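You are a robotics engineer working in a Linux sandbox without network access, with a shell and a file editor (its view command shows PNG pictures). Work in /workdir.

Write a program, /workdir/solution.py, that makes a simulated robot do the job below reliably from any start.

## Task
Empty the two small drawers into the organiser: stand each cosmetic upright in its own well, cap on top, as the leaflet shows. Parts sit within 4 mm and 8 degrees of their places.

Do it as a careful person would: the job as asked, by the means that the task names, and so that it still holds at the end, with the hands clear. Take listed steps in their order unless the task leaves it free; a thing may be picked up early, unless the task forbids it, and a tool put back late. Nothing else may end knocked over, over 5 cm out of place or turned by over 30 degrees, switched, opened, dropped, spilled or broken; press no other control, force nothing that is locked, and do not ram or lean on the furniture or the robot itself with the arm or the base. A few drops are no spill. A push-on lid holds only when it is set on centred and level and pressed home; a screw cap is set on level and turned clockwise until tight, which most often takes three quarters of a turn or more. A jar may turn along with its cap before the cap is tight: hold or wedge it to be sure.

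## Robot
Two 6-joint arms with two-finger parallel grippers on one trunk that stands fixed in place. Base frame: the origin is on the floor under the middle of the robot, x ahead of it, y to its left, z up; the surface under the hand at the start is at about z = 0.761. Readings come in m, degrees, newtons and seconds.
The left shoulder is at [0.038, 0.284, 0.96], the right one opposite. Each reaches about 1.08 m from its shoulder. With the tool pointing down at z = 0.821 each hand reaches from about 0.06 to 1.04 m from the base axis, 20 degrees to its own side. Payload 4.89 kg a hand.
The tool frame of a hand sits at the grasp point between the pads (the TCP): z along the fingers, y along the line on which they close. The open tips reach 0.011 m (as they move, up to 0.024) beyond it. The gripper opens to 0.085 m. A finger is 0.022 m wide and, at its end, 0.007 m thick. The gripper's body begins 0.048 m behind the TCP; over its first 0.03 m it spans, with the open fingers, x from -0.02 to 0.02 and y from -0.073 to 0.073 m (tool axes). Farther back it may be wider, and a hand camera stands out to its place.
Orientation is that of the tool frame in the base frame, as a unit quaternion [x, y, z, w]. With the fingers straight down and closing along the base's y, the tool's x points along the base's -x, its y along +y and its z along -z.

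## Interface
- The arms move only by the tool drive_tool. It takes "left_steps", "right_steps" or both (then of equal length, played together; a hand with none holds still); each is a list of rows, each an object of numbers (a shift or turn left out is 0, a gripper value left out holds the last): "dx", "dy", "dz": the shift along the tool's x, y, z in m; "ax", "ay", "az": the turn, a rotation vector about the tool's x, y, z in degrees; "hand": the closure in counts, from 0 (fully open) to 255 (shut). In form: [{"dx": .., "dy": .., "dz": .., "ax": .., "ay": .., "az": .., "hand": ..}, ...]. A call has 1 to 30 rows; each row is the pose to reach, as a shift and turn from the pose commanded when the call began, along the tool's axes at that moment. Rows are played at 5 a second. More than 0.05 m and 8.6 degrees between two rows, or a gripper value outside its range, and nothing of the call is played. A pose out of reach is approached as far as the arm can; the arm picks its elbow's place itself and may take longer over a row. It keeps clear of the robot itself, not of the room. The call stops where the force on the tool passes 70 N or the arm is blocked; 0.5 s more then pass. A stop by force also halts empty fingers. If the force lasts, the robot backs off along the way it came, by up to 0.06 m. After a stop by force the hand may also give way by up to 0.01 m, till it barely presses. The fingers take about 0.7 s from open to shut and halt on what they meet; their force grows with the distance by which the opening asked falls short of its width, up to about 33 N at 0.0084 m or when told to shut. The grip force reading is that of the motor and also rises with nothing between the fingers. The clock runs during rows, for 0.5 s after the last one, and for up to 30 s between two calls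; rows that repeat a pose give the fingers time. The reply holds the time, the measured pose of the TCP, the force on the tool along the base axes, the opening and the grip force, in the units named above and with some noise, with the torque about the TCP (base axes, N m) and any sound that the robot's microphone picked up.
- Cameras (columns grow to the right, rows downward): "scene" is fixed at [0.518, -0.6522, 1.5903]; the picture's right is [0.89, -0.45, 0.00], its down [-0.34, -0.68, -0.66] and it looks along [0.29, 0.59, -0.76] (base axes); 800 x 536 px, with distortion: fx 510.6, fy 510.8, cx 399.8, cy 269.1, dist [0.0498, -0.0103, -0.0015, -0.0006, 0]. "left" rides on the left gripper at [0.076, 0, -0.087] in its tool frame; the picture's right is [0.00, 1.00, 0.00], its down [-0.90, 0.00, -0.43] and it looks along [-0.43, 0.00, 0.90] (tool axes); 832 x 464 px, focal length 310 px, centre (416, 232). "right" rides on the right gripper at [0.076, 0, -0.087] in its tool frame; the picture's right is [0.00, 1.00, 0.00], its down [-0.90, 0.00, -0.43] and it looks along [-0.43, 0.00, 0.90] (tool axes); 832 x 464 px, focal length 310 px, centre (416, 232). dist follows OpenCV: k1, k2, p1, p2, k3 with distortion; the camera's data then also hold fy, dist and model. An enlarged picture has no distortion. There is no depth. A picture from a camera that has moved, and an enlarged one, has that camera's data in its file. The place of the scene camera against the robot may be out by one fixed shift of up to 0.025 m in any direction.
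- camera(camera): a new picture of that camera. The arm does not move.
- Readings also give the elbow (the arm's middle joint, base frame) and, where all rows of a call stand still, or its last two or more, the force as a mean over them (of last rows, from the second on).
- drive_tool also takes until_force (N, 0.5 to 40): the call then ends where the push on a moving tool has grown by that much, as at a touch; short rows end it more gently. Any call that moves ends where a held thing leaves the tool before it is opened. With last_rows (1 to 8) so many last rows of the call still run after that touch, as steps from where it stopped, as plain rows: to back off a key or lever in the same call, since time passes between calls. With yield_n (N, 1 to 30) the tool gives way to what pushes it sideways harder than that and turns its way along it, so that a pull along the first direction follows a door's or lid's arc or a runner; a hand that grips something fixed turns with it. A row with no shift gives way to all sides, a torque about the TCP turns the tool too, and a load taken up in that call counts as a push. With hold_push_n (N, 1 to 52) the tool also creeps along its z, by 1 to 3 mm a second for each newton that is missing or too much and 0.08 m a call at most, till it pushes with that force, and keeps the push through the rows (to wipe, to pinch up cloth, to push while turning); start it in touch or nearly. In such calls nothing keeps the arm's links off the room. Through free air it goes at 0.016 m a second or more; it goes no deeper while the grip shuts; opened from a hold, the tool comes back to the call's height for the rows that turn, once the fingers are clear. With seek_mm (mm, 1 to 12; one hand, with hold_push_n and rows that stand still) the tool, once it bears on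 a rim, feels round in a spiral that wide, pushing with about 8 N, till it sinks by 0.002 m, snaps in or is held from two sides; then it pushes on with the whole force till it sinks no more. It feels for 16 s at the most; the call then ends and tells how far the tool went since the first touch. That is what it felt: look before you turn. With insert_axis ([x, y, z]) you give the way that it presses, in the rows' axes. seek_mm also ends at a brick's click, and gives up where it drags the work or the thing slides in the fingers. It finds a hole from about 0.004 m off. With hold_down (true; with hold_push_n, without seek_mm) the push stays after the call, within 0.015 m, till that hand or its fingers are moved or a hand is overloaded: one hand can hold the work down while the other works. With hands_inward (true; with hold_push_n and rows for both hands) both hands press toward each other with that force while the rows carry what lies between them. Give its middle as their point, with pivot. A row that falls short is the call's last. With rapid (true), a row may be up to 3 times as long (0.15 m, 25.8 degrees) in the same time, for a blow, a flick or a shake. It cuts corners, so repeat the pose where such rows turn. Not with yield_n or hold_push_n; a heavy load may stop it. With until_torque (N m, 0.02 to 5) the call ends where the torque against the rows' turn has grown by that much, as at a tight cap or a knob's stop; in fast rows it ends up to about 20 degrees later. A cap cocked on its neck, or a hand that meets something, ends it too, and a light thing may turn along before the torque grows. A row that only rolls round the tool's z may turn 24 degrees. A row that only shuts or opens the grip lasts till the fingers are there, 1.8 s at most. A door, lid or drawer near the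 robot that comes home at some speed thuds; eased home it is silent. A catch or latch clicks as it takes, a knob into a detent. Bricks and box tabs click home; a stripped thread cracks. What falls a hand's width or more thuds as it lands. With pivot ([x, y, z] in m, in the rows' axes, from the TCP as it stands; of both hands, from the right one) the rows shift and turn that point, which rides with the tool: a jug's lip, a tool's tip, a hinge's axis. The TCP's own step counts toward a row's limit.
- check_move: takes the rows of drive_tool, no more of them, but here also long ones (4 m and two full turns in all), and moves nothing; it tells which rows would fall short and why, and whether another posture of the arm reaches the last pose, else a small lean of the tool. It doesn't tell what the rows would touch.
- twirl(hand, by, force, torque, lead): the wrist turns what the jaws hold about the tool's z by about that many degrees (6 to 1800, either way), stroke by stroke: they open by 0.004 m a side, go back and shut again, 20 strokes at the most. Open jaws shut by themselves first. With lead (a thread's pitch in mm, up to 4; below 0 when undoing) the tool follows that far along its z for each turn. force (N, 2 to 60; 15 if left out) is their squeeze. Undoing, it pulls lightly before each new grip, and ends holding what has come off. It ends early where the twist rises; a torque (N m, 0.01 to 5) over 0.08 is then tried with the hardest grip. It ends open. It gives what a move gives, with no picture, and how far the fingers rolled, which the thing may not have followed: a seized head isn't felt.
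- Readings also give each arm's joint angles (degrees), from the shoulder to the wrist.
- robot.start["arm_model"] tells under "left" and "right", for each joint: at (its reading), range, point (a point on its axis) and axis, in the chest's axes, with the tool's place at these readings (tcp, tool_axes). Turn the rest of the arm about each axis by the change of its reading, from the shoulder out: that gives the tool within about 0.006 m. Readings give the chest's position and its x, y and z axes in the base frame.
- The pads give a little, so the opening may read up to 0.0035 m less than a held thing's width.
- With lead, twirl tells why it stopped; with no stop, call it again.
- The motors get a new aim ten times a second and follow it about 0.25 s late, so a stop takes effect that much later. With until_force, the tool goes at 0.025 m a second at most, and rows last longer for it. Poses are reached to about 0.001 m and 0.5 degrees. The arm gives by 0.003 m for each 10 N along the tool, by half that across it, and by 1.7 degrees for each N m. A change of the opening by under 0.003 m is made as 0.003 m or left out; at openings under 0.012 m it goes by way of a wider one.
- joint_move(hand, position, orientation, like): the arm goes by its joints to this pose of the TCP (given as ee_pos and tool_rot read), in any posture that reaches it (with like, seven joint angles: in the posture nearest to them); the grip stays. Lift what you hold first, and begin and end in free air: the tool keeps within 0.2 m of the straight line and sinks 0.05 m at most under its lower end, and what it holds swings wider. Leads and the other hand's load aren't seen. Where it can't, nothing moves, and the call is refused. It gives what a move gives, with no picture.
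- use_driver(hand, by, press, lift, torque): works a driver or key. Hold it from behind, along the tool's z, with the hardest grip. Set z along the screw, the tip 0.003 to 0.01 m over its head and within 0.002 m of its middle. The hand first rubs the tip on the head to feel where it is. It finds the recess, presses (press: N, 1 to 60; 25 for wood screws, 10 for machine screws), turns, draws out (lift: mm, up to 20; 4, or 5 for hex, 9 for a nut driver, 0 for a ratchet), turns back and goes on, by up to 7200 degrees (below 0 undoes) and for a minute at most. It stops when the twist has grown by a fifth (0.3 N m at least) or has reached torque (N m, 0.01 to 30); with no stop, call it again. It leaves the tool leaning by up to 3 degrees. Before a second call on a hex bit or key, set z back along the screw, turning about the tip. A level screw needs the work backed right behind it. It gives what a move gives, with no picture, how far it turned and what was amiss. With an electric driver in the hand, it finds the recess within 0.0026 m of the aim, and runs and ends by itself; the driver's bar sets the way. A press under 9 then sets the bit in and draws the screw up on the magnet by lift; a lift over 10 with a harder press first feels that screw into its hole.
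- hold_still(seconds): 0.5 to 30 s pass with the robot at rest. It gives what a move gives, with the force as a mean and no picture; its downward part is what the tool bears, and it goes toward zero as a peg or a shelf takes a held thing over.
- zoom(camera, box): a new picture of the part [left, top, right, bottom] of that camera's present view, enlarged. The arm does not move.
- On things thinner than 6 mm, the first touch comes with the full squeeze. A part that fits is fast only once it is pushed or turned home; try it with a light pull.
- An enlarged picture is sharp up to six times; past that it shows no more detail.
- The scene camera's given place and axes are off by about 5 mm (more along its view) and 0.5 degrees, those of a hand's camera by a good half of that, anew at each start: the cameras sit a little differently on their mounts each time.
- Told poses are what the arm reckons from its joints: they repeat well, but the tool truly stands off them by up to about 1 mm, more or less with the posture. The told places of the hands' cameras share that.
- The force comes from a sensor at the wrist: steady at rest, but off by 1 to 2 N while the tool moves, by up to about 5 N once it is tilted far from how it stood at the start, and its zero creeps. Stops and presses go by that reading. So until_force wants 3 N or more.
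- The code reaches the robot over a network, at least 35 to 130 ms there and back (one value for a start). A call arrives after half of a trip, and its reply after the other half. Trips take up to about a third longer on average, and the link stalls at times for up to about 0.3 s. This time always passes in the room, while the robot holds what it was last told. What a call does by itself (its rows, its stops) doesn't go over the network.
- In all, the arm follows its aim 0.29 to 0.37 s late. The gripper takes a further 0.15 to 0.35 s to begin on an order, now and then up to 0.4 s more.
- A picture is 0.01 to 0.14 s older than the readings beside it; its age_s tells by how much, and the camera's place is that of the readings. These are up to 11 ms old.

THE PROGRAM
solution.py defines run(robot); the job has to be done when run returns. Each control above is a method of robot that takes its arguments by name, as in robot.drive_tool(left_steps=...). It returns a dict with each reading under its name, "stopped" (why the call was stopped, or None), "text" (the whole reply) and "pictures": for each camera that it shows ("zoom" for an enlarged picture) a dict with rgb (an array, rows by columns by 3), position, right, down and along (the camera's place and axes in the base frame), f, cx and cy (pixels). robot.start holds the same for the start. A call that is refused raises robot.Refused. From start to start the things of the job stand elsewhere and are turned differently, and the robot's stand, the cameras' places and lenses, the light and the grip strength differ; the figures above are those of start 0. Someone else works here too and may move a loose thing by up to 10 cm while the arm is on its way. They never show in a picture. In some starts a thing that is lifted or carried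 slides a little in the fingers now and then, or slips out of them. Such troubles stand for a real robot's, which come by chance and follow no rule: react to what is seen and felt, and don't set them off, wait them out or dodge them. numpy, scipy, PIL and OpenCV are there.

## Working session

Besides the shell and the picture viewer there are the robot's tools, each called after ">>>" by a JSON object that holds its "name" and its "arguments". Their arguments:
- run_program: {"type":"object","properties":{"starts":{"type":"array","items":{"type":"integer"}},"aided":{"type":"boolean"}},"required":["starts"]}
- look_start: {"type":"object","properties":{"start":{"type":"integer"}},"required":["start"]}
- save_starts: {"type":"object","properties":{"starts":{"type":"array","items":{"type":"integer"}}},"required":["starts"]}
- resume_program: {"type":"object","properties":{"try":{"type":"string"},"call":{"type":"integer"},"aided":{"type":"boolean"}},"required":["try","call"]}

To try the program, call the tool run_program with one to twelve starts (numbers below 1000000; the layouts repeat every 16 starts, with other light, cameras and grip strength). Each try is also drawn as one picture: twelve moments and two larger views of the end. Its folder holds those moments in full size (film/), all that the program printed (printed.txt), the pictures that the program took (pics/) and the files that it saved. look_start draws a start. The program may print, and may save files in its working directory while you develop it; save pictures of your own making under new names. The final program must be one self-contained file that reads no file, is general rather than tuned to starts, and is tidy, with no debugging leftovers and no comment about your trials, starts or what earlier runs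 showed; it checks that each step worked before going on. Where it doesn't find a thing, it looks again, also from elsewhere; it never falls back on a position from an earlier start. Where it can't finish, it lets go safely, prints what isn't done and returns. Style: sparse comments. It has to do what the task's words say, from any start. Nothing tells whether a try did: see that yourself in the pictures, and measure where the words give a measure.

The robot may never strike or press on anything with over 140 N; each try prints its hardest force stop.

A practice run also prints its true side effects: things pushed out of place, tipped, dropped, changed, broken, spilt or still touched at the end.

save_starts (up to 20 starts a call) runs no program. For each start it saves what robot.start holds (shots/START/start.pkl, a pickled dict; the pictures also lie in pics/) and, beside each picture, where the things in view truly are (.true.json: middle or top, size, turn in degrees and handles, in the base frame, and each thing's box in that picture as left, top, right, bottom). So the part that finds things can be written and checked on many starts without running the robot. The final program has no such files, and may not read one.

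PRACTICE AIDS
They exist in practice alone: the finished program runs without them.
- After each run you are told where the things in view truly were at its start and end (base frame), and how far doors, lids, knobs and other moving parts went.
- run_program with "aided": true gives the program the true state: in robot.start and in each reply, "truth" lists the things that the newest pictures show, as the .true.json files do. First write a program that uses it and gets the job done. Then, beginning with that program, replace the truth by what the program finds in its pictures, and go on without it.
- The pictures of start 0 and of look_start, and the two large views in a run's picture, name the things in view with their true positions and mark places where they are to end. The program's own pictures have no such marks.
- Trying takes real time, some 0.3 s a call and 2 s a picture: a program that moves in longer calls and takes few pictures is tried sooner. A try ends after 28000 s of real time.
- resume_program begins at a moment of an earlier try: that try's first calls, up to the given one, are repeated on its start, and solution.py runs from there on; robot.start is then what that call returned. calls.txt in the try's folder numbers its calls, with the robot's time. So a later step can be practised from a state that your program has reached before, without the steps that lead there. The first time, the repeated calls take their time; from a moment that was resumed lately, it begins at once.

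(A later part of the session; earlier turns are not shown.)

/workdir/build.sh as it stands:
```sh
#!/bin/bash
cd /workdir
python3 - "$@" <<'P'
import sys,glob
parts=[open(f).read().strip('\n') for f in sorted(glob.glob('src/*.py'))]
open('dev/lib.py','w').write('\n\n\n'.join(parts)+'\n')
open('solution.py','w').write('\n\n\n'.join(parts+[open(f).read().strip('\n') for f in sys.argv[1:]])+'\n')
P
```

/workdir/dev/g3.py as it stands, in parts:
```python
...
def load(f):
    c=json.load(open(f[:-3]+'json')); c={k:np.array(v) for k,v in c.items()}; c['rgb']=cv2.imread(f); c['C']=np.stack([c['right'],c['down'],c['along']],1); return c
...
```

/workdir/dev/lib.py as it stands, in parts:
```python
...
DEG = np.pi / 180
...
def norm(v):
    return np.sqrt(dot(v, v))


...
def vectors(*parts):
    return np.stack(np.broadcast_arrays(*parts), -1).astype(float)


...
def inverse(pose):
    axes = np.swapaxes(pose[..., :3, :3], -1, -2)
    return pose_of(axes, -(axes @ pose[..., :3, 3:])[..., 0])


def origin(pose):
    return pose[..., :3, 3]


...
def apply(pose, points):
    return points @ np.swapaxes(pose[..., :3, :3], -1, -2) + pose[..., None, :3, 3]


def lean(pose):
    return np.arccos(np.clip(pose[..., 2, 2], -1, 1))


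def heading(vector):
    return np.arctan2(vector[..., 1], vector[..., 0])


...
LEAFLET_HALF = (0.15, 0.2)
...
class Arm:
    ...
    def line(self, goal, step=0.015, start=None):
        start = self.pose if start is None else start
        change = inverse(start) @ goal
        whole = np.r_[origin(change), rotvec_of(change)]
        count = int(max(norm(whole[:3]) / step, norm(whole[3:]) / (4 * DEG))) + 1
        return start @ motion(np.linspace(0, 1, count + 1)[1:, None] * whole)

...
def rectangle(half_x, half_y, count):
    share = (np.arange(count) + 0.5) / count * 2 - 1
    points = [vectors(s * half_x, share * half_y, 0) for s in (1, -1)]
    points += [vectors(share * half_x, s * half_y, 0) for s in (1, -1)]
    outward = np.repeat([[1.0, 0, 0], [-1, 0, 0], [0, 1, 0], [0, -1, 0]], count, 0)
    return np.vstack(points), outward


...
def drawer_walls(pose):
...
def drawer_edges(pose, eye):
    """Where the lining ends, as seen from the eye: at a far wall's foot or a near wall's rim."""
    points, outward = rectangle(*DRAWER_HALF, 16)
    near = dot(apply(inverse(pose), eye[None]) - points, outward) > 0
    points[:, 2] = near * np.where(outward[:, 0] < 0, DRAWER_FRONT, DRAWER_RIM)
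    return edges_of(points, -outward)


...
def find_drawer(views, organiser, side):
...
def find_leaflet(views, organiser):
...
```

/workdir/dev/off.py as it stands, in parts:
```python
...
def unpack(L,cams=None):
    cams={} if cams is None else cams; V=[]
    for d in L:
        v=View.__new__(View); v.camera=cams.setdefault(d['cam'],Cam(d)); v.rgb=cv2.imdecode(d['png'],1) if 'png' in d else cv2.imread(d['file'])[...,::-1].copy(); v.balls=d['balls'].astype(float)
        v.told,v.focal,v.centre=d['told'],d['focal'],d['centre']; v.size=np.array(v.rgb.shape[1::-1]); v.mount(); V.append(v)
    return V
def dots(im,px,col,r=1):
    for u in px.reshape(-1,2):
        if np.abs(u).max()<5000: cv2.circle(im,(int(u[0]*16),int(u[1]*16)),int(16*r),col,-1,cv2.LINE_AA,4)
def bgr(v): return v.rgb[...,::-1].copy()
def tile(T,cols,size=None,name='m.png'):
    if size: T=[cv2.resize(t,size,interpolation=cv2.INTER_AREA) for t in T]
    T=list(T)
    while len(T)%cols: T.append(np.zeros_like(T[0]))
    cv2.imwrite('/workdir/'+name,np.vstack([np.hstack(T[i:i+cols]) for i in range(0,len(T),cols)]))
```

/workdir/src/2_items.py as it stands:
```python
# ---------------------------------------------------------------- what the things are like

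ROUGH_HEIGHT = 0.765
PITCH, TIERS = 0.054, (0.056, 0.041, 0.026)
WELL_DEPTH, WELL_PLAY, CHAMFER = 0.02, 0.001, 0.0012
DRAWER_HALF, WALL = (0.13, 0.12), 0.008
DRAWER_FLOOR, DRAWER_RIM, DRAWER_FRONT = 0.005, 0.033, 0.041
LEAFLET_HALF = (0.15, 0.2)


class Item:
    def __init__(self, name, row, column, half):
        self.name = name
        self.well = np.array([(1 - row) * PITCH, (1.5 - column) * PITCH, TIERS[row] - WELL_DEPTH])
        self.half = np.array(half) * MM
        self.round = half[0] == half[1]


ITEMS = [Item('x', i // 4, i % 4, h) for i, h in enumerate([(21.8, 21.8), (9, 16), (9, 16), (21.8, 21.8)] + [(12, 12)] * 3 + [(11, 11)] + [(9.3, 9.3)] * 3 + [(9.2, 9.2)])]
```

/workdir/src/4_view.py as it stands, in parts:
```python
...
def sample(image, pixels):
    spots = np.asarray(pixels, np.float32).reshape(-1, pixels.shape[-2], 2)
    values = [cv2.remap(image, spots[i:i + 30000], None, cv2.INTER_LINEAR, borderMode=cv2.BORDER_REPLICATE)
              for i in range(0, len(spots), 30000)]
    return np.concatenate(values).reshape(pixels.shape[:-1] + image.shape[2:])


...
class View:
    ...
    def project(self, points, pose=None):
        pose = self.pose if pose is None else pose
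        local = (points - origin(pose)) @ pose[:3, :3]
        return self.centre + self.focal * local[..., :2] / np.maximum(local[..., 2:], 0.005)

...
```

```bash
cd /workdir && cat src/7_cell.py dev/off.py dev/h_collect.py
```

```text
# ---------------------------------------------------------------- moving and looking about

class Cell:
    """The robot and what it knows of the table."""

    def __init__(self, robot):
        self.robot = robot
        self.arms = [Arm(robot, "left"), Arm(robot, "right")]
        self.scene = Camera(robot, "scene")
        self.camera = {arm: Camera(robot, arm.side, arm) for arm in self.arms}
        self.organiser = None
        self.drawers, self.rest = {}, {}
        self.floors, self.furniture = [], []
        self.where = {}

    def other(self, arm):
        return self.arms[arm is self.arms[0]]

    def robot_balls(self):
        return np.vstack([arm.balls(arm.pose, arm.opening) for arm in self.arms])

    def fixtures(self):
        return organiser_solids(self.organiser) + [wall for pose in self.drawers.values() for wall in drawer_walls(pose)]

    def things(self, but=None):
        return [solid for item, pose in self.where.items() if item is not but for solid in item.solids(pose)]

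    def obstacles(self, but=None):
        return self.fixtures() + self.furniture + self.things(but)

    def picture(self, camera, points):
        box = camera.box(points)
        if box is None:
            return []
        reply = self.robot.zoom(camera=camera.name, box=box)
        return [View(camera, reply["pictures"]["zoom"], self.robot_balls())]

    def route(self, arm, goal, opening, load=None, item=None):
        """Poses that lead to the goal through free air; load is what the hand holds, as balls."""
        solids = self.obstacles(item) + self.floors + self.other(arm).solids()

        def gaps(poses):
            balls = arm.balls(poses, opening)
            if load is not None:
                balls = np.concatenate([balls, place_balls(poses, load)], -2)
            return clearance(balls, solids)

        def detour(pose, lift, back):
            return moved(pose, lift * UP + back * unit((arm.base - origin(pose)) * [1, 1, 0]))

        ends = np.array([arm.pose, goal])
        end_gaps = gaps(ends) - 0.002
        top = origin(ends)[:, 2].max()
        ways = [[]] + [[detour(pose, top - pose[2, 3] + lift, back) for pose in ends] for lift, back in
                       sorted(product((0, 0.03, 0.06, 0.1, 0.16), (0, 0.04, 0.09, 0.16, 0.25)), key=sum)]
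        best = (-0.008, None)
        for way in ways:
            stops = [arm.pose] + [pose for pose in way if arm.slack(pose) > 0] + [goal]
            poses = np.concatenate([arm.sweep(a, b) for a, b in zip(stops, stops[1:])])
            from_ends = norm(origin(poses)[:, None] - origin(ends))
            spare = (gaps(poses) - np.minimum(0.018, (end_gaps + 0.15 * from_ends).min(1))).min()
            if spare >= 0:
                return poses
            best = max(best, (spare, poses), key=lambda option: option[0])
        if best[1] is None or gaps(best[1]).min() < min(0.003, end_gaps.min()):
            raise Trouble(f"no free way for the {arm.side} arm")
        return best[1]

    def travel(self, arm, goal, opening=None, load=None, item=None):
        change = inverse(arm.pose) @ goal
        there = norm(origin(change)) < 0.003 and norm(rotvec_of(change)) < 1 * DEG
        if there and (opening is None or abs(opening - arm.opening) < 0.003):
            return
        stopped = arm.drive(self.route(arm, goal, max(arm.opening, opening or 0), load, item), opening)
        if stopped:
            raise Trouble(f"the {arm.side} arm stopped: {stopped}")

    def viewpoint(self, arm, target, distance, tilt, roll=0.0, bearing=None):
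        """A clear pose that aims the arm's camera at the target, as near as can be to the one described."""
        bearing = heading(target - arm.base) if bearing is None else bearing
        off = np.array(grid(np.arange(-40, 41, 10) * DEG, np.arange(-20, 41, 5) * DEG, [-0.05, 0, 0.05, 0.1]))
        poses = yaw(bearing + off[0]) @ pitch(np.pi - tilt - off[1]) @ yaw(roll)
        eyes = poses @ self.camera[arm].seat
        poses = moved(poses, target - origin(eyes) - (distance + off[2])[:, None] * axis(eyes))
        order = np.argsort(norm(off.T * [1, 1, 5]))
        poses = poses[order[arm.slack(poses[order]) > 8 * DEG]]
        solids = self.obstacles() + self.floors + self.other(arm).solids()
        for first in range(0, len(poses), 20):
            some = poses[first:first + 20]
            clear = clearance(arm.balls(some, FULL_OPENING), solids) > 0.025
            if clear.any():
                return some[clear.argmax()]
        raise Trouble(f"no place to look from for the {arm.side} arm")

    def spot(self, x, y, z=0.0):
        return origin(self.organiser @ shift(x, y, z))

    def region(self, x, y, z=(0.0, 0.06)):
        return self.spot(*grid(x, y, z))

    def find_organiser(self):
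        """Locate the organiser from several sides, which also tells how the cameras are mounted."""
        cameras = [self.scene, *self.camera.values()]
        self.organiser = guess_organiser([View(camera, camera.first, self.robot_balls()) for camera in cameras])
        # Until the table is mapped, the hands stay well above it and in front of the leaflet.
        self.furniture = [block(self.organiser, (-0.32, 0.6), (-1, 1), (-0.1, 0.11)),
                          block(self.organiser, (0.12, 0.6), (-1, 1), (0, 0.6))]
        matches = []

        def count(camera):
            return sum(view.camera is camera for view, _ in matches)

        def look(camera):
            frame = self.region((-0.11, 0, 0.11), (-0.14, 0, 0.14), (0.01, 0.06))
            if camera is self.scene and (count(camera) or camera.sees(frame, self.robot_balls()) < 0.8):
                return
            for view in self.picture(camera, frame):
                seen, match, share = acquire(view, self.organiser)
                if share > 0.6:
                    if not matches:
                        self.organiser = shift(*origin(seen)) @ yaw(heading(seen[:3, 0]))
                    matches.append((view, match))

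        look(self.scene)
        for arm in self.arms:
            self.travel(arm, self.viewpoint(arm, self.spot(-0.1, -arm.inward * 0.36), 0.46, 5 * DEG, bearing=0))
        for arm in self.arms:
            away = arm.pose
            for tilt, roll in ((45, 80), (0, 0), (15, -80)):
                self.travel(arm, self.viewpoint(arm, self.spot(0, 0, 0.04), 0.33, tilt * DEG, arm.inward * roll * DEG))
                look(self.camera[arm])
            self.rest[arm] = self.viewpoint(arm, self.spot(-0.02, 0, 0.04), 0.48, 30 * DEG,
                                            bearing=heading(self.organiser[:3, 0]) + arm.inward * 58 * DEG)
            self.travel(arm, self.rest[arm])
            look(self.camera[arm])
            look(self.scene)
            self.travel(arm, away)
            look(self.scene)
        if any(count(camera) < 2 for camera in cameras[1:]):
            raise Trouble("the organiser was not found")
        for _ in range(2):
            self.organiser = calibrate(matches, self.organiser)
            matches = [(view, match_organiser(view, view.pose, self.organiser, 3, ())) for view, _ in matches]
        for camera in cameras:
            whites = [white for view, _ in matches if view.camera is camera for white in balance(view, self.organiser)]
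            if len(whites) > 2:
                camera.white = np.median(whites, 0)
        self.matches = matches
import sys,pickle,json,time,glob; sys.path.insert(0,'/workdir/dev')
from lib import *
import lib
np.set_printoptions(precision=2,suppress=True,linewidth=170)
class Cam:
    def __init__(s,d): s.name=d['cam']; s.mount_error=d['err']; s.white=np.float32(d['white']); s.arm=None if s.name=='scene' else s.name; s.mount_doubt=np.repeat([0.003, 0.3 * DEG] if s.arm else [0.015, 0.5 * DEG], 3)
def unpack(L,cams=None):
    cams={} if cams is None else cams; V=[]
    for d in L:
        v=View.__new__(View); v.camera=cams.setdefault(d['cam'],Cam(d)); v.rgb=cv2.imdecode(d['png'],1) if 'png' in d else cv2.imread(d['file'])[...,::-1].copy(); v.balls=d['balls'].astype(float)
        v.told,v.focal,v.centre=d['told'],d['focal'],d['centre']; v.size=np.array(v.rgb.shape[1::-1]); v.mount(); V.append(v)
    return V
def dots(im,px,col,r=1):
    for u in px.reshape(-1,2):
        if np.abs(u).max()<5000: cv2.circle(im,(int(u[0]*16),int(u[1]*16)),int(16*r),col,-1,cv2.LINE_AA,4)
def bgr(v): return v.rgb[...,::-1].copy()
def tile(T,cols,size=None,name='m.png'):
    if size: T=[cv2.resize(t,size,interpolation=cv2.INTER_AREA) for t in T]
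    T=list(T)
    while len(T)%cols: T.append(np.zeros_like(T[0]))
    cv2.imwrite('/workdir/'+name,np.vstack([np.hstack(T[i:i+cols]) for i in range(0,len(T),cols)]))
import pickle, time
np.set_printoptions(precision=2,suppress=True,linewidth=170)
def pack(v):
    return dict(cam=v.camera.name,err=v.camera.mount_error,white=v.camera.white,png=cv2.imencode('.png',v.rgb)[1],told=v.told,focal=v.focal,centre=v.centre,balls=v.balls.astype(np.float32))
class Spy:
    def __init__(s,r): s.r=r; s.start=r.start; s.Refused=r.Refused; s.truth={}; s.note(r.start)
    def note(s,rep):
        for t in rep.get('truth',[]): s.truth[t['name']+(str(t['centre'][1]>-.12) if 'drawer' in t['name'] else '')]=t
    def __getattr__(s,n):
        def f(**k):
            rep=getattr(s.r,n)(**k); s.note(rep); return rep
        return f
def run(robot):
    t0=time.time(); robot=Spy(robot)
    c=Cell(robot); c.find_organiser()
    print(origin(c.organiser)*1e3,heading(c.organiser[:3,0])/DEG)
    print(len(c.matches))
    out={'org':c.organiser,'cal':[pack(v) for v,_ in c.matches]}
    out['leaf']=[pack(v) for v in c.picture(c.scene,c.region((0.15,0.4),(-.3,.35),(0,.45)))]
    for arm in c.arms:
        s=-arm.inward; reg=c.region((-0.23,0.15),(s*0.12,s*0.42),(0,0.04)); V=[]
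        for tilt,roll,b in ((0,0,0),(10,0,-s*50)):
            c.travel(arm,c.viewpoint(arm,c.spot(-0.02,s*0.27),0.42,tilt*DEG,roll*DEG,b*DEG)); V+=c.picture(c.camera[arm],reg)
        c.travel(arm,c.rest[arm]); out[arm.side]=[pack(v) for v in V]
        out['leaf']+=[pack(v) for v in c.picture(c.camera[arm],c.region((0.15,0.4),(-.3,.35),(0,.45)))]
    for arm in c.arms:
        s=-arm.inward; out[arm.side]+=[pack(v) for v in c.picture(c.scene,c.region((-0.23,0.15),(s*0.12,s*0.42),(0,0.04)))]
    out['read']=[pack(v) for v in c.picture(c.scene,c.region((0.2,0.24),(-.1,.1),(.15,.21)))]
    out['truth']=robot.truth; print(round(time.time()-t0))
    pickle.dump(out,open('survey.pkl','wb'))
```

```bash
cd /workdir && cat dev/t1.py dev/t2.py mont.py lst.py; ls runs/007_start17 runs/007_start17/pics; python3 - <<'E'
import pickle
D=pickle.load(open('/workdir/runs/007_start17/survey.pkl','rb'))
for k,v in D['truth'].items(): print(k,v)
E
```

```text
from off import *
for f in sorted(glob.glob('runs/006*/survey.pkl')):
    D=pickle.load(open(f,'rb')); V=unpack(D['cal']); org=D['org']
    for name in('left','right'):
        M=[(v,register(v,org,np.repeat([.003,.5*DEG],3))[1]) for v in V if v.camera.name==name]
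        for usef,usek,useo in((0,0,0),(1,0,0),(0,0,1),(1,1,1)):
            def res(x,pri=True):
                out=[]
                for i,(v,m) in enumerate(M):
                    P=apply(org@shift(*x[:3]*MM)@yaw(x[3]*DEG),m[0]); cp=moved(v.told@motion(x[4:10]*v.camera.mount_doubt)@turn(useo*x[15+6*i:18+6*i]*.05*DEG),useo*x[12+6*i:15+6*i]*.3*MM)
                    u=v.project(P,cp)-v.centre; u=u*(1+usef*x[10]*.01+usek*x[11]*.01*(dot(u,u)/v.focal[0]**2)[:,None])+v.centre
                    out.append(dot(u-m[1],m[2]))
                return np.concatenate(out+[x[4:]*.2]*25*pri)
            r=least_squares(res,np.zeros(12+6*len(M)),loss='soft_l1',f_scale=.5); x=r.x
            print(name,usef,usek,useo,'res %.2f'%np.median(abs(res(x,False))),'org',x[:4],'mount',x[4:7]*3,x[7:10]*.3,'f,k',x[10:12])
        print(x[12:].reshape(-1,6)*np.repeat([.3,.05],3))
tile([bgr(v) for v in V],3,(555,310))
from off import *
T=[]
for f in sorted(glob.glob('runs/00[67]*/survey.pkl'))[:10]:
    D=pickle.load(open(f,'rb')); V=unpack(D['leaf'])
    T+=[bgr(V[0]),bgr(V[1])[::-1,::-1]]
tile(T,4,(440,270))
import cv2,numpy as np,sys
# usage: mont.py out cols scale files...
out,cols,sc=sys.argv[1],int(sys.argv[2]),float(sys.argv[3])
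ims=[cv2.imread(f) for f in sys.argv[4:]]
h=max(i.shape[0] for i in ims);w=max(i.shape[1] for i in ims)
T=[]
for f,i in zip(sys.argv[4:],ims):
    t=np.zeros((h,w,3),np.uint8);t[:i.shape[0],:i.shape[1]]=i
    t=cv2.resize(t,None,fx=sc,fy=sc,interpolation=cv2.INTER_AREA)
    cv2.putText(t,f.split('/')[-1][:-4],(3,14),0,0.5,(0,255,255),1)
    T.append(t)
while len(T)%cols:T.append(np.zeros_like(T[0]))
cv2.imwrite(out,np.vstack([np.hstack(T[i:i+cols]) for i in range(0,len(T),cols)]))
import json,glob,sys,numpy as np
for s in map(int,sys.argv[1:]):
    d={}
    for f in glob.glob(f'shots/{s}/pics/*.true.json'):
        for t in json.load(open(f))['things']:
            k=(t['name'],tuple(t.get('centre',t.get('top',[0,0,0]))))
            if k not in d or len(t)>len(d[k]): d[k]=t
    o=[t for t in d.values() if t['name']=='cosmetics organiser'][0]
    a=np.radians(o['yaw']+90); R=np.array([[np.cos(a),np.sin(a),0],[-np.sin(a),np.cos(a),0],[0,0,1]])
    print('---',s,o['centre'],o['yaw'],o['size'])
    for k,t in sorted(d.items(),key=lambda kv:kv[0][0]):
        if 'size' not in t: print(t); continue
        if t is o: continue
        print(f"{t['name']:22s}",np.round(R@(np.array(t['centre'])-o['centre']),3),t['size'] if s==0 else '',t['yaw']-o['yaw'],t['tilt'])
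runs/007_start17:
calls.txt
film
film.png
pics
printed.txt
solution.py
survey.pkl

runs/007_start17/pics:
000_left.json
000_left.png
000_right.json
000_right.png
000_scene.json
000_scene.png
001_zoom.json
001_zoom.png
006_zoom.json
006_zoom.png
008_zoom.json
008_zoom.png
011_zoom.json
011_zoom.png
013_zoom.json
013_zoom.png
017_zoom.json
017_zoom.png
020_zoom.json
020_zoom.png
022_zoom.json
022_zoom.png
025_zoom.json
025_zoom.png
027_zoom.json
027_zoom.png
030_zoom.json
030_zoom.png
032_zoom.json
032_zoom.png
034_zoom.json
034_zoom.png
037_zoom.json
037_zoom.png
039_zoom.json
039_zoom.png
041_zoom.json
041_zoom.png
042_zoom.json
042_zoom.png
043_zoom.json
043_zoom.png
044_zoom.json
044_zoom.png
cosmetics organiser {'name': 'cosmetics organiser', 'centre': [0.916, -0.074, 0.802], 'size': [0.216, 0.162, 0.056], 'yaw': -85.0, 'tilt': 0, 'foot_top_z': [0.774, 0.83]}
banana lip balm {'name': 'banana lip balm', 'centre': [0.806, -0.356, 0.789], 'size': [0.019, 0.019, 0.076], 'yaw': -81.0, 'tilt': 90, 'foot_top_z': [0.778, 0.8]}
blueberry lip balm {'name': 'blueberry lip balm', 'centre': [0.751, 0.257, 0.789], 'size': [0.019, 0.019, 0.076], 'yaw': -88.0, 'tilt': 90, 'foot_top_z': [0.778, 0.8]}
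melon lip balm {'name': 'melon lip balm', 'centre': [0.761, 0.111, 0.789], 'size': [0.019, 0.019, 0.076], 'yaw': -80.0, 'tilt': 90, 'foot_top_z': [0.778, 0.8]}
brick lipstick {'name': 'brick lipstick', 'centre': [0.802, -0.285, 0.789], 'size': [0.018, 0.018, 0.066], 'yaw': -91.0, 'tilt': 90, 'foot_top_z': [0.778, 0.799]}
lilac nail varnish {'name': 'lilac nail varnish', 'centre': [0.95, -0.42, 0.818], 'size': [0.024, 0.024, 0.078], 'yaw': -115.0, 'tilt': 0, 'foot_top_z': [0.779, 0.857]}
mint nail varnish {'name': 'mint nail varnish', 'centre': [0.848, 0.206, 0.818], 'size': [0.024, 0.024, 0.078], 'yaw': -69.0, 'tilt': 0, 'foot_top_z': [0.779, 0.857]}
apricot nail varnish {'name': 'apricot nail varnish', 'centre': [0.816, -0.432, 0.818], 'size': [0.024, 0.024, 0.078], 'yaw': -65.0, 'tilt': 0, 'foot_top_z': [0.779, 0.857]}
musk oil roller {'name': 'musk oil roller', 'centre': [0.759, 0.182, 0.79], 'size': [0.022, 0.022, 0.066], 'yaw': -84.0, 'tilt': 90, 'foot_top_z': [0.777, 0.803]}
lime roll-on {'name': 'lime roll-on', 'centre': [0.945, -0.345, 0.825], 'size': [0.044, 0.044, 0.091], 'yaw': -115.0, 'tilt': 0, 'foot_top_z': [0.779, 0.87]}
lotus cologne {'name': 'lotus cologne', 'centre': [0.923, -0.272, 0.788], 'size': [0.032, 0.018, 0.099], 'yaw': -83.0, 'tilt': 90, 'foot_top_z': [0.779, 0.797]}
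vetiver cologne {'name': 'vetiver cologne', 'centre': [0.888, 0.121, 0.788], 'size': [0.032, 0.018, 0.099], 'yaw': -87.0, 'tilt': 90, 'foot_top_z': [0.779, 0.797]}
night cream jar {'name': 'night cream jar', 'centre': [0.885, 0.271, 0.802], 'size': [0.044, 0.044, 0.045], 'yaw': -40.0, 'tilt': 0, 'foot_top_z': [0.779, 0.825]}
small drawerTrue {'name': 'small drawer', 'centre': [0.81, 0.189, 0.797], 'size': [0.26, 0.296, 0.046], 'yaw': -85.0, 'tilt': 0, 'foot_top_z': [0.774, 0.82], 'handles': [[0.665, 0.176, 0.798]]}
small drawerFalse {'name': 'small drawer', 'centre': [0.86, -0.353, 0.797], 'size': [0.26, 0.296, 0.046], 'yaw': -85.0, 'tilt': 0, 'foot_top_z': [0.774, 0.82], 'handles': [[0.715, -0.366, 0.798]]}
face wash tube cap {'name': 'face wash tube cap', 'centre': [0.957, -0.527, 0.8], 'size': [0.05, 0.05, 0.024], 'yaw': 93.0, 'tilt': 79, 'foot_top_z': [0.773, 0.827]}
grey work board {'name': 'grey work board', 'centre': [0.839, -0.082, 0.771], 'size': [0.82, 0.32, 0.006], 'yaw': -85.0, 'tilt': 0, 'foot_top_z': [0.768, 0.774]}
organiser leaflet {'name': 'organiser leaflet', 'centre': [1.169, -0.007, 1.061], 'size': [0.42, 0.193, 0.265], 'yaw': -89.0, 'tilt': 0, 'foot_top_z': [0.928, 1.194]}
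checked cloth {'name': 'checked cloth', 'centre': [0.936, 0.469, 0.772], 'corners': [[1.024, 0.581, 0.774], [0.817, 0.557, 0.771], [0.844, 0.348, 0.772], [1.049, 0.369, 0.772]], 'top_z': 0.779, 'own_corners': [[0.844, 0.348, 0.772], [1.049, 0.369, 0.772], [1.024, 0.581, 0.774], [0.817, 0.557, 0.771]], 'lies_open': 0.98}
```

View /workdir/start0/pics/000_scene.png

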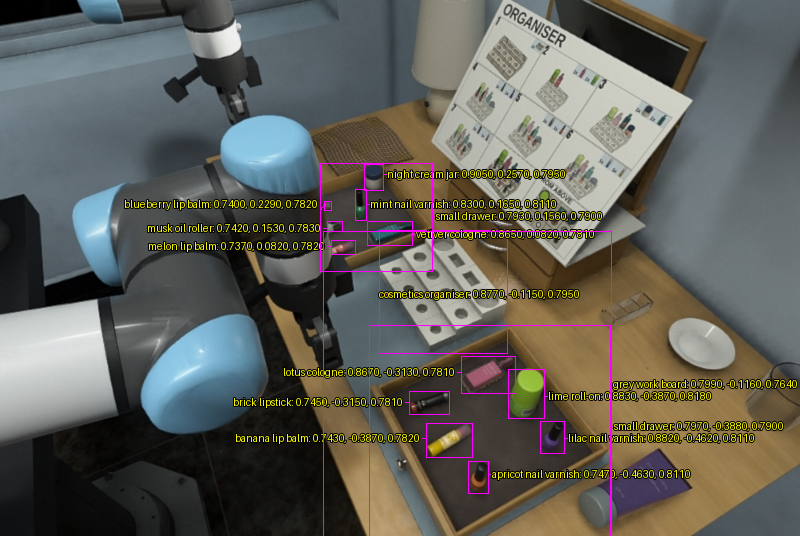

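```bash
cd /workdir && sed -i 's/LEAFLET_HALF = (0.15, 0.2)/LEAFLET_HALF = (0.15, 0.21)/' src/2_items.py && ./build.sh dev/h_collect.py && cat > dev/t3.py <<'E'
from off import *
T=[]
for f in sorted(glob.glob('runs/00[67]*/survey.pkl')):
    D=pickle.load(open(f,'rb')); org=D['org']; tr=D['truth']
    s=f.split('/')[1]+' '
    for side,sg in (('left',1),('right',-1)):
        V=unpack(D[side]); t0=time.time(); p,val=find_drawer(V[:2],org,sg)
        t=[t for k,t in tr.items() if 'small drawer' in k]; t=min(t,key=lambda t:norm(np.array(t['centre'])-origin(p)))
        c=apply(inverse(p),np.array([t['centre']]))[0]
        s+=f"| {side} {val:.2f} {c*1e3} dyaw {heading(p[:3,0])/DEG-t['yaw']-90:.1f} {time.time()-t0:.1f}s"
        if len(T)<12:
            im=bgr(V[0]); dots(im,V[0].project(apply(p,drawer_edges(p,V[0].eye).points)),(0,255,0),2); T.append(im)
    print(s)
tile(T,3,(624,348))
E
python3 dev/t3.py
```

```text
006_start2 | left 0.70 [-13.09   0.66  17.44] dyaw -0.4 0.2s| right 0.68 [-12.29   0.08  17.44] dyaw -0.3 0.2s
006_start6 | left 0.69 [-12.7    0.72  18.07] dyaw 0.2 0.3s| right 0.68 [-13.66   0.02  18.07] dyaw 0.3 0.2s
007_start17 | left 0.69 [-12.18   0.4   16.99] dyaw 0.5 0.2s| right 0.67 [-12.77  -1.55  16.99] dyaw 0.5 0.2s
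007_start19 | left 0.67 [-12.29   0.73  18.74] dyaw 0.3 0.2s| right 0.69 [-11.89   0.02  18.74] dyaw 0.2 0.2s
007_start20 | left 0.69 [-13.78  -0.13  19.2 ] dyaw 0.5 0.2s| right 0.68 [-13.52   0.78  19.2 ] dyaw 0.4 0.2s
007_start21 | left 0.69 [-12.79  -0.21  18.18] dyaw -0.3 0.2s| right 0.67 [-12.56  -0.38  18.18] dyaw -0.4 0.2s
007_start23 | left 0.69 [-12.28  -0.43  18.04] dyaw -0.2 0.2s| right 0.66 [-12.56  -0.81  18.04] dyaw -0.4 0.2s
007_start24 | left 0.71 [-12.36   0.92  17.79] dyaw 0.4 0.2s| right 0.69 [-12.63   0.1   17.79] dyaw 0.3 0.3s
007_start25 | left 0.67 [-12.34   1.01  18.47] dyaw 0.3 0.2s| right 0.68 [-11.26  -0.79  18.47] dyaw 0.5 0.2s
007_start26 | left 0.71 [-13.58   0.13  17.31] dyaw 0.3 0.2s| right 0.71 [-13.18  -0.49  17.31] dyaw 0.2 0.2s
007_start27 | left 0.70 [-13.16   0.72  18.48] dyaw 0.2 0.2s| right 0.69 [-13.59   0.26  18.48] dyaw 0.0 0.2s
007_start28 | left 0.67 [-12.95  -0.17  19.56] dyaw 0.1 0.3s| right 0.67 [-13.01   0.94  19.56] dyaw 0.1 0.2s
007_start30 | left 0.75 [-12.39   0.84  17.46] dyaw 0.0 0.2s| right 0.68 [-11.61  -0.27  17.46] dyaw 0.0 0.2s
007_start31 | left 0.74 [-12.28   1.06  17.82] dyaw 0.1 0.2s| right 0.68 [-12.9   -0.01  17.82] dyaw 0.0 0.2s
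```

View /workdir/m.png

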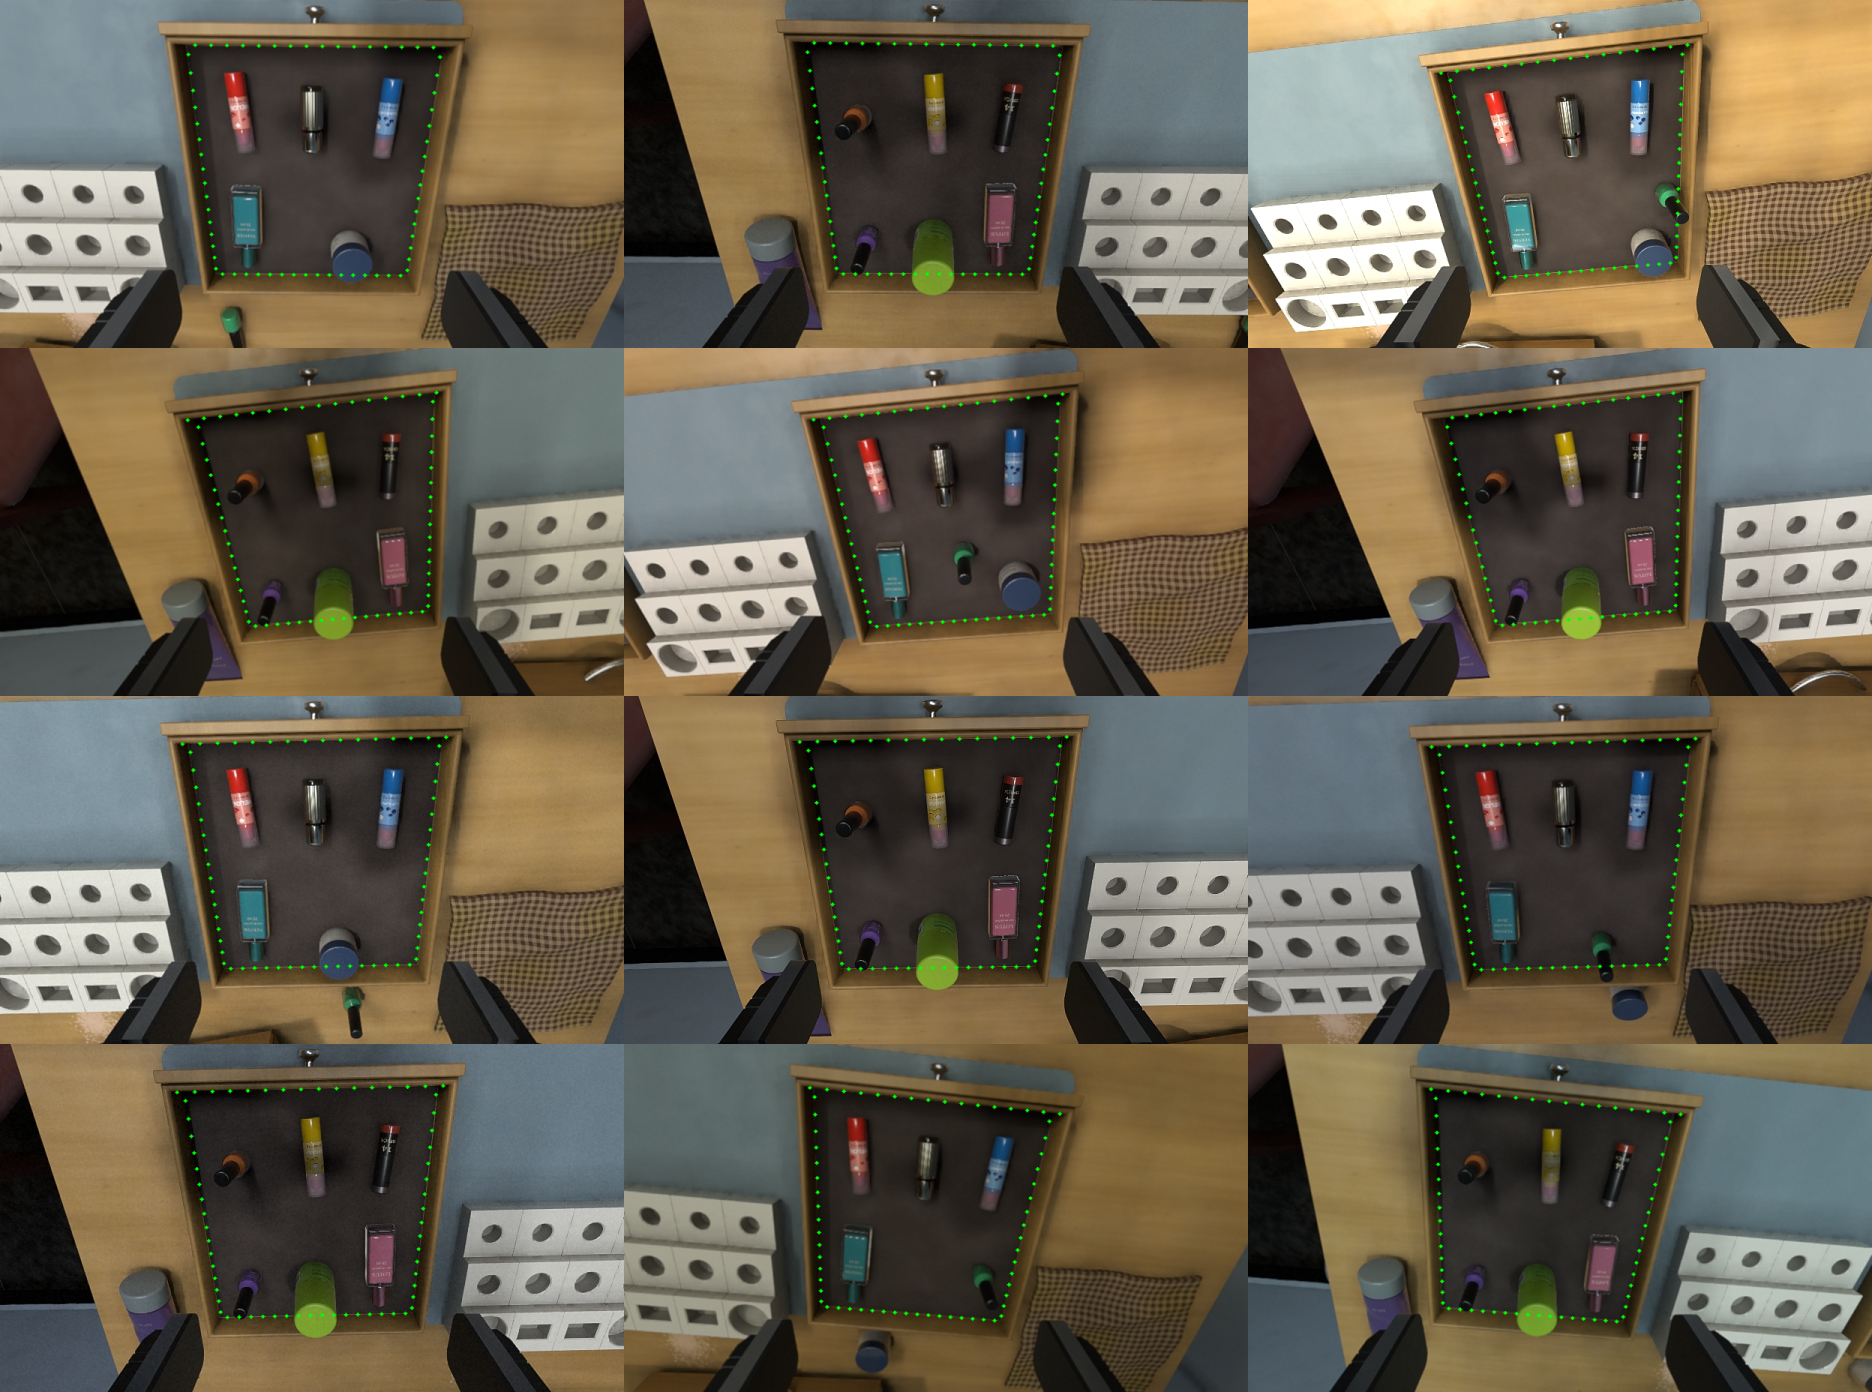

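```bash
cd /workdir && cat >> dev/off.py <<'E'
def wire(im,v,solid,col=(0,255,0),k=1):
    c=np.array(list(product((-1,1),repeat=3)),float); P=(v.project(apply(solid.pose,c*solid.half))+.5)*k-.5
    for i in range(8):
        for j in range(i):
            if np.abs(c[i]-c[j]).sum()==2 and np.abs(P[[i,j]]).max()<9000: cv2.line(im,tuple((P[i]*16).astype(int).tolist()),tuple((P[j]*16).astype(int).tolist()),col,1,cv2.LINE_AA,4)
def big(v,k): return cv2.resize(bgr(v),None,fx=k,fy=k,interpolation=cv2.INTER_CUBIC)
E
cat > dev/t4.py <<'E'
from off import *
T=[]
D=pickle.load(open('runs/007_start17/survey.pkl','rb')); org=D['org']
V=unpack(D['right']); p,val=find_drawer(V[:2],org,-1)
for v in V[1:]:
    im=big(v,2)
    for s in drawer_walls(p): wire(im,v,s,k=2)
    T.append(cv2.resize(im,(1600,960)))
tile(T,1)
for f in sorted(glob.glob('runs/00[67]*/survey.pkl')):
    D=pickle.load(open(f,'rb')); org=D['org']; tr=D['truth']; V=unpack(D['leaf']); t=tr['organiser leaflet']
    s=f.split('/')[1]
    for W in (V,V[1:]):
        t0=time.time(); p,val=find_leaflet(W,org)
        s+=f" | {val:.2f} {(origin(p)-t['centre'])*1e3} dyaw {heading(p[:3,1])/DEG-t['yaw']-180:.1f} slope {lean(p)/DEG:.1f} {time.time()-t0:.1f}"
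    print(s)
E
python3 dev/t4.py
```

```text
006_start2 | 0.76 [-21.15   3.33   2.07] dyaw -0.3 slope 59.4 0.5 | 0.69 [-22.42   3.79   2.21] dyaw -0.2 slope 59.8 0.3
006_start6 | 0.73 [-22.78   0.86   2.13] dyaw 0.2 slope 60.2 0.5 | 0.58 [-27.86  19.14   3.48] dyaw -3.9 slope 60.0 0.3
007_start17 | 0.82 [-22.93   0.01   3.43] dyaw 0.4 slope 60.1 0.5 | 0.71 [-23.54   0.56   1.97] dyaw 0.6 slope 59.8 0.3
007_start19 | 0.81 [-22.63  -4.72   1.62] dyaw -0.1 slope 60.4 0.5 | 0.70 [-22.85  -4.72   1.94] dyaw -0.1 slope 60.6 0.3
007_start20 | 0.53 [-19.88   7.71   1.97] dyaw -1.4 slope 59.4 0.5 | 0.66 [-21.27  -1.46   0.84] dyaw 0.2 slope 59.9 0.3
007_start21 | 0.76 [-22.68  -1.84   2.9 ] dyaw -0.3 slope 60.3 0.5 | 0.63 [-22.06  -1.35   1.97] dyaw -0.4 slope 59.5 0.3
007_start23 | 0.80 [-22.91   3.9    2.33] dyaw 0.3 slope 60.1 0.5 | 0.67 [-23.02   3.77   1.5 ] dyaw 0.5 slope 60.0 0.3
007_start24 | 0.78 [-21.65  -2.95   2.54] dyaw -0.0 slope 60.1 0.5 | 0.64 [-21.58  -3.     2.18] dyaw 0.0 slope 60.0 0.3
007_start25 | 0.81 [-22.44   0.67   2.08] dyaw -0.7 slope 59.7 0.5 | 0.66 [-22.29   0.8   -0.94] dyaw -0.5 slope 58.5 0.3
007_start26 | 0.82 [-21.09   1.94   2.11] dyaw -0.4 slope 59.4 0.5 | 0.73 [-21.17   1.75   2.09] dyaw -0.1 slope 59.5 0.3
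007_start27 | 0.77 [-21.73  -2.11   3.09] dyaw 0.5 slope 60.1 0.5 | 0.64 [-22.37  -1.75   2.21] dyaw 0.5 slope 60.1 0.3
007_start28 | 0.81 [-20.79  -0.61   0.68] dyaw 0.5 slope 60.1 0.5 | 0.64 [-20.65  -0.66   0.39] dyaw 0.6 slope 60.2 0.3
007_start30 | 0.79 [-22.62   1.7    1.96] dyaw 0.3 slope 59.6 0.5 | 0.63 [-22.4    5.63   2.14] dyaw -0.1 slope 59.1 0.3
007_start31 | 0.79 [-22.14  -1.97   2.33] dyaw 0.2 slope 60.0 0.5 | 0.69 [-22.82  -1.27   1.92] dyaw 0.3 slope 60.1 0.3
```

View /workdir/m.png

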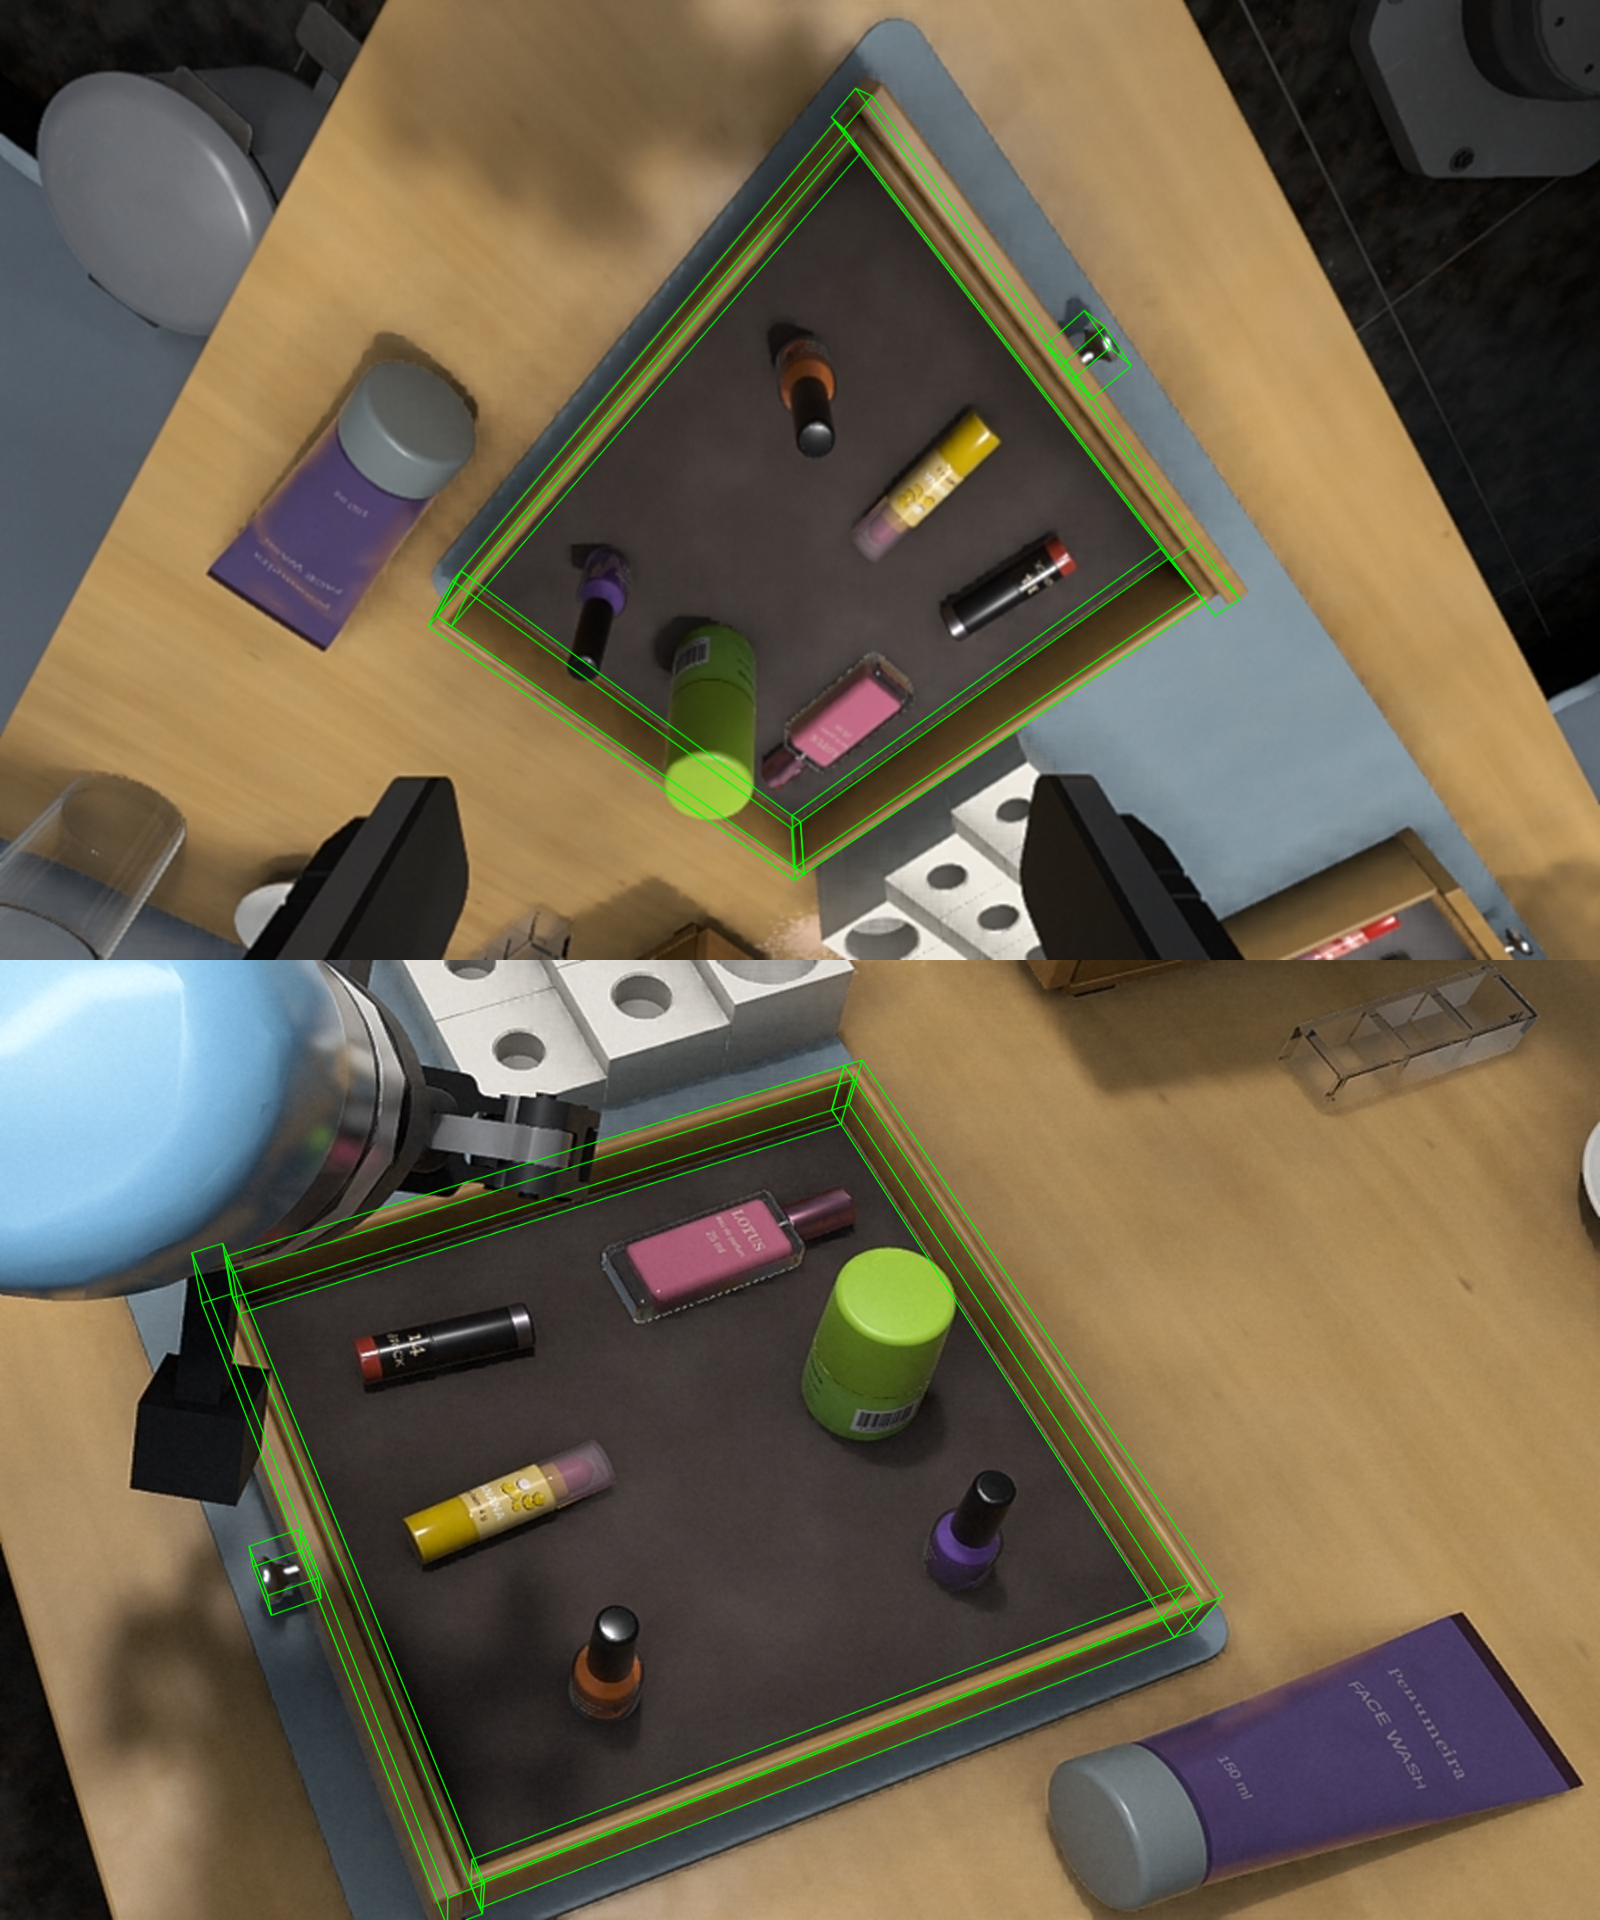

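```bash
cd /workdir && cat > dev/t5.py <<'E'
from off import *
T=[]
for f in sorted(glob.glob('runs/00[67]*/survey.pkl'))[:9]:
    D=pickle.load(open(f,'rb')); org=D['org']; V=unpack(D['leaf']); p,val=find_leaflet(V,org)
    v=unpack(D['cal']); v=[w for w in v if w.camera.name=='left'][0]
    # base-aligned ortho at table height
    xs=origin(org)[0]+np.linspace(.4,-.05,450); ys=origin(org)[1]+np.linspace(.35,-.25,600)
    X,Y=np.meshgrid(xs,ys,indexing='ij'); P=vectors(X,Y,origin(org)[2]-.006)
    w=V[0]
    im=sample(w.rgb,w.project(P))[...,::-1].copy()
    def px(q): return np.stack([(ys[0]-q[...,1])*1000,(xs[0]-q[...,0])*1000],-1)
    dots(im,px(apply(p,rectangle(*LEAFLET_HALF,20)[0])),(0,0,255),2)
    dots(im,px(apply(org,rectangle(.081,.108,20)[0])),(0,255,0),1)
    for g in (0.1,.2,.3): cv2.line(im,(0,int(400-g*1000)),(600,int(400-g*1000)),(255,255,0),1)
    for g in (-.2,-.1,0,.1,.2,.3): cv2.line(im,(int(350-g*1000),0),(int(350-g*1000),450),(255,255,0),1)
    cv2.putText(im,f.split('/')[1]+' %.0f'%(heading(org[:3,0])/DEG)+str(origin(org)[:2]),(3,14),0,.5,(0,255,255)); T.append(im)
tile(T,3)
E
python3 dev/t5.py
```

```text
(no output)
```

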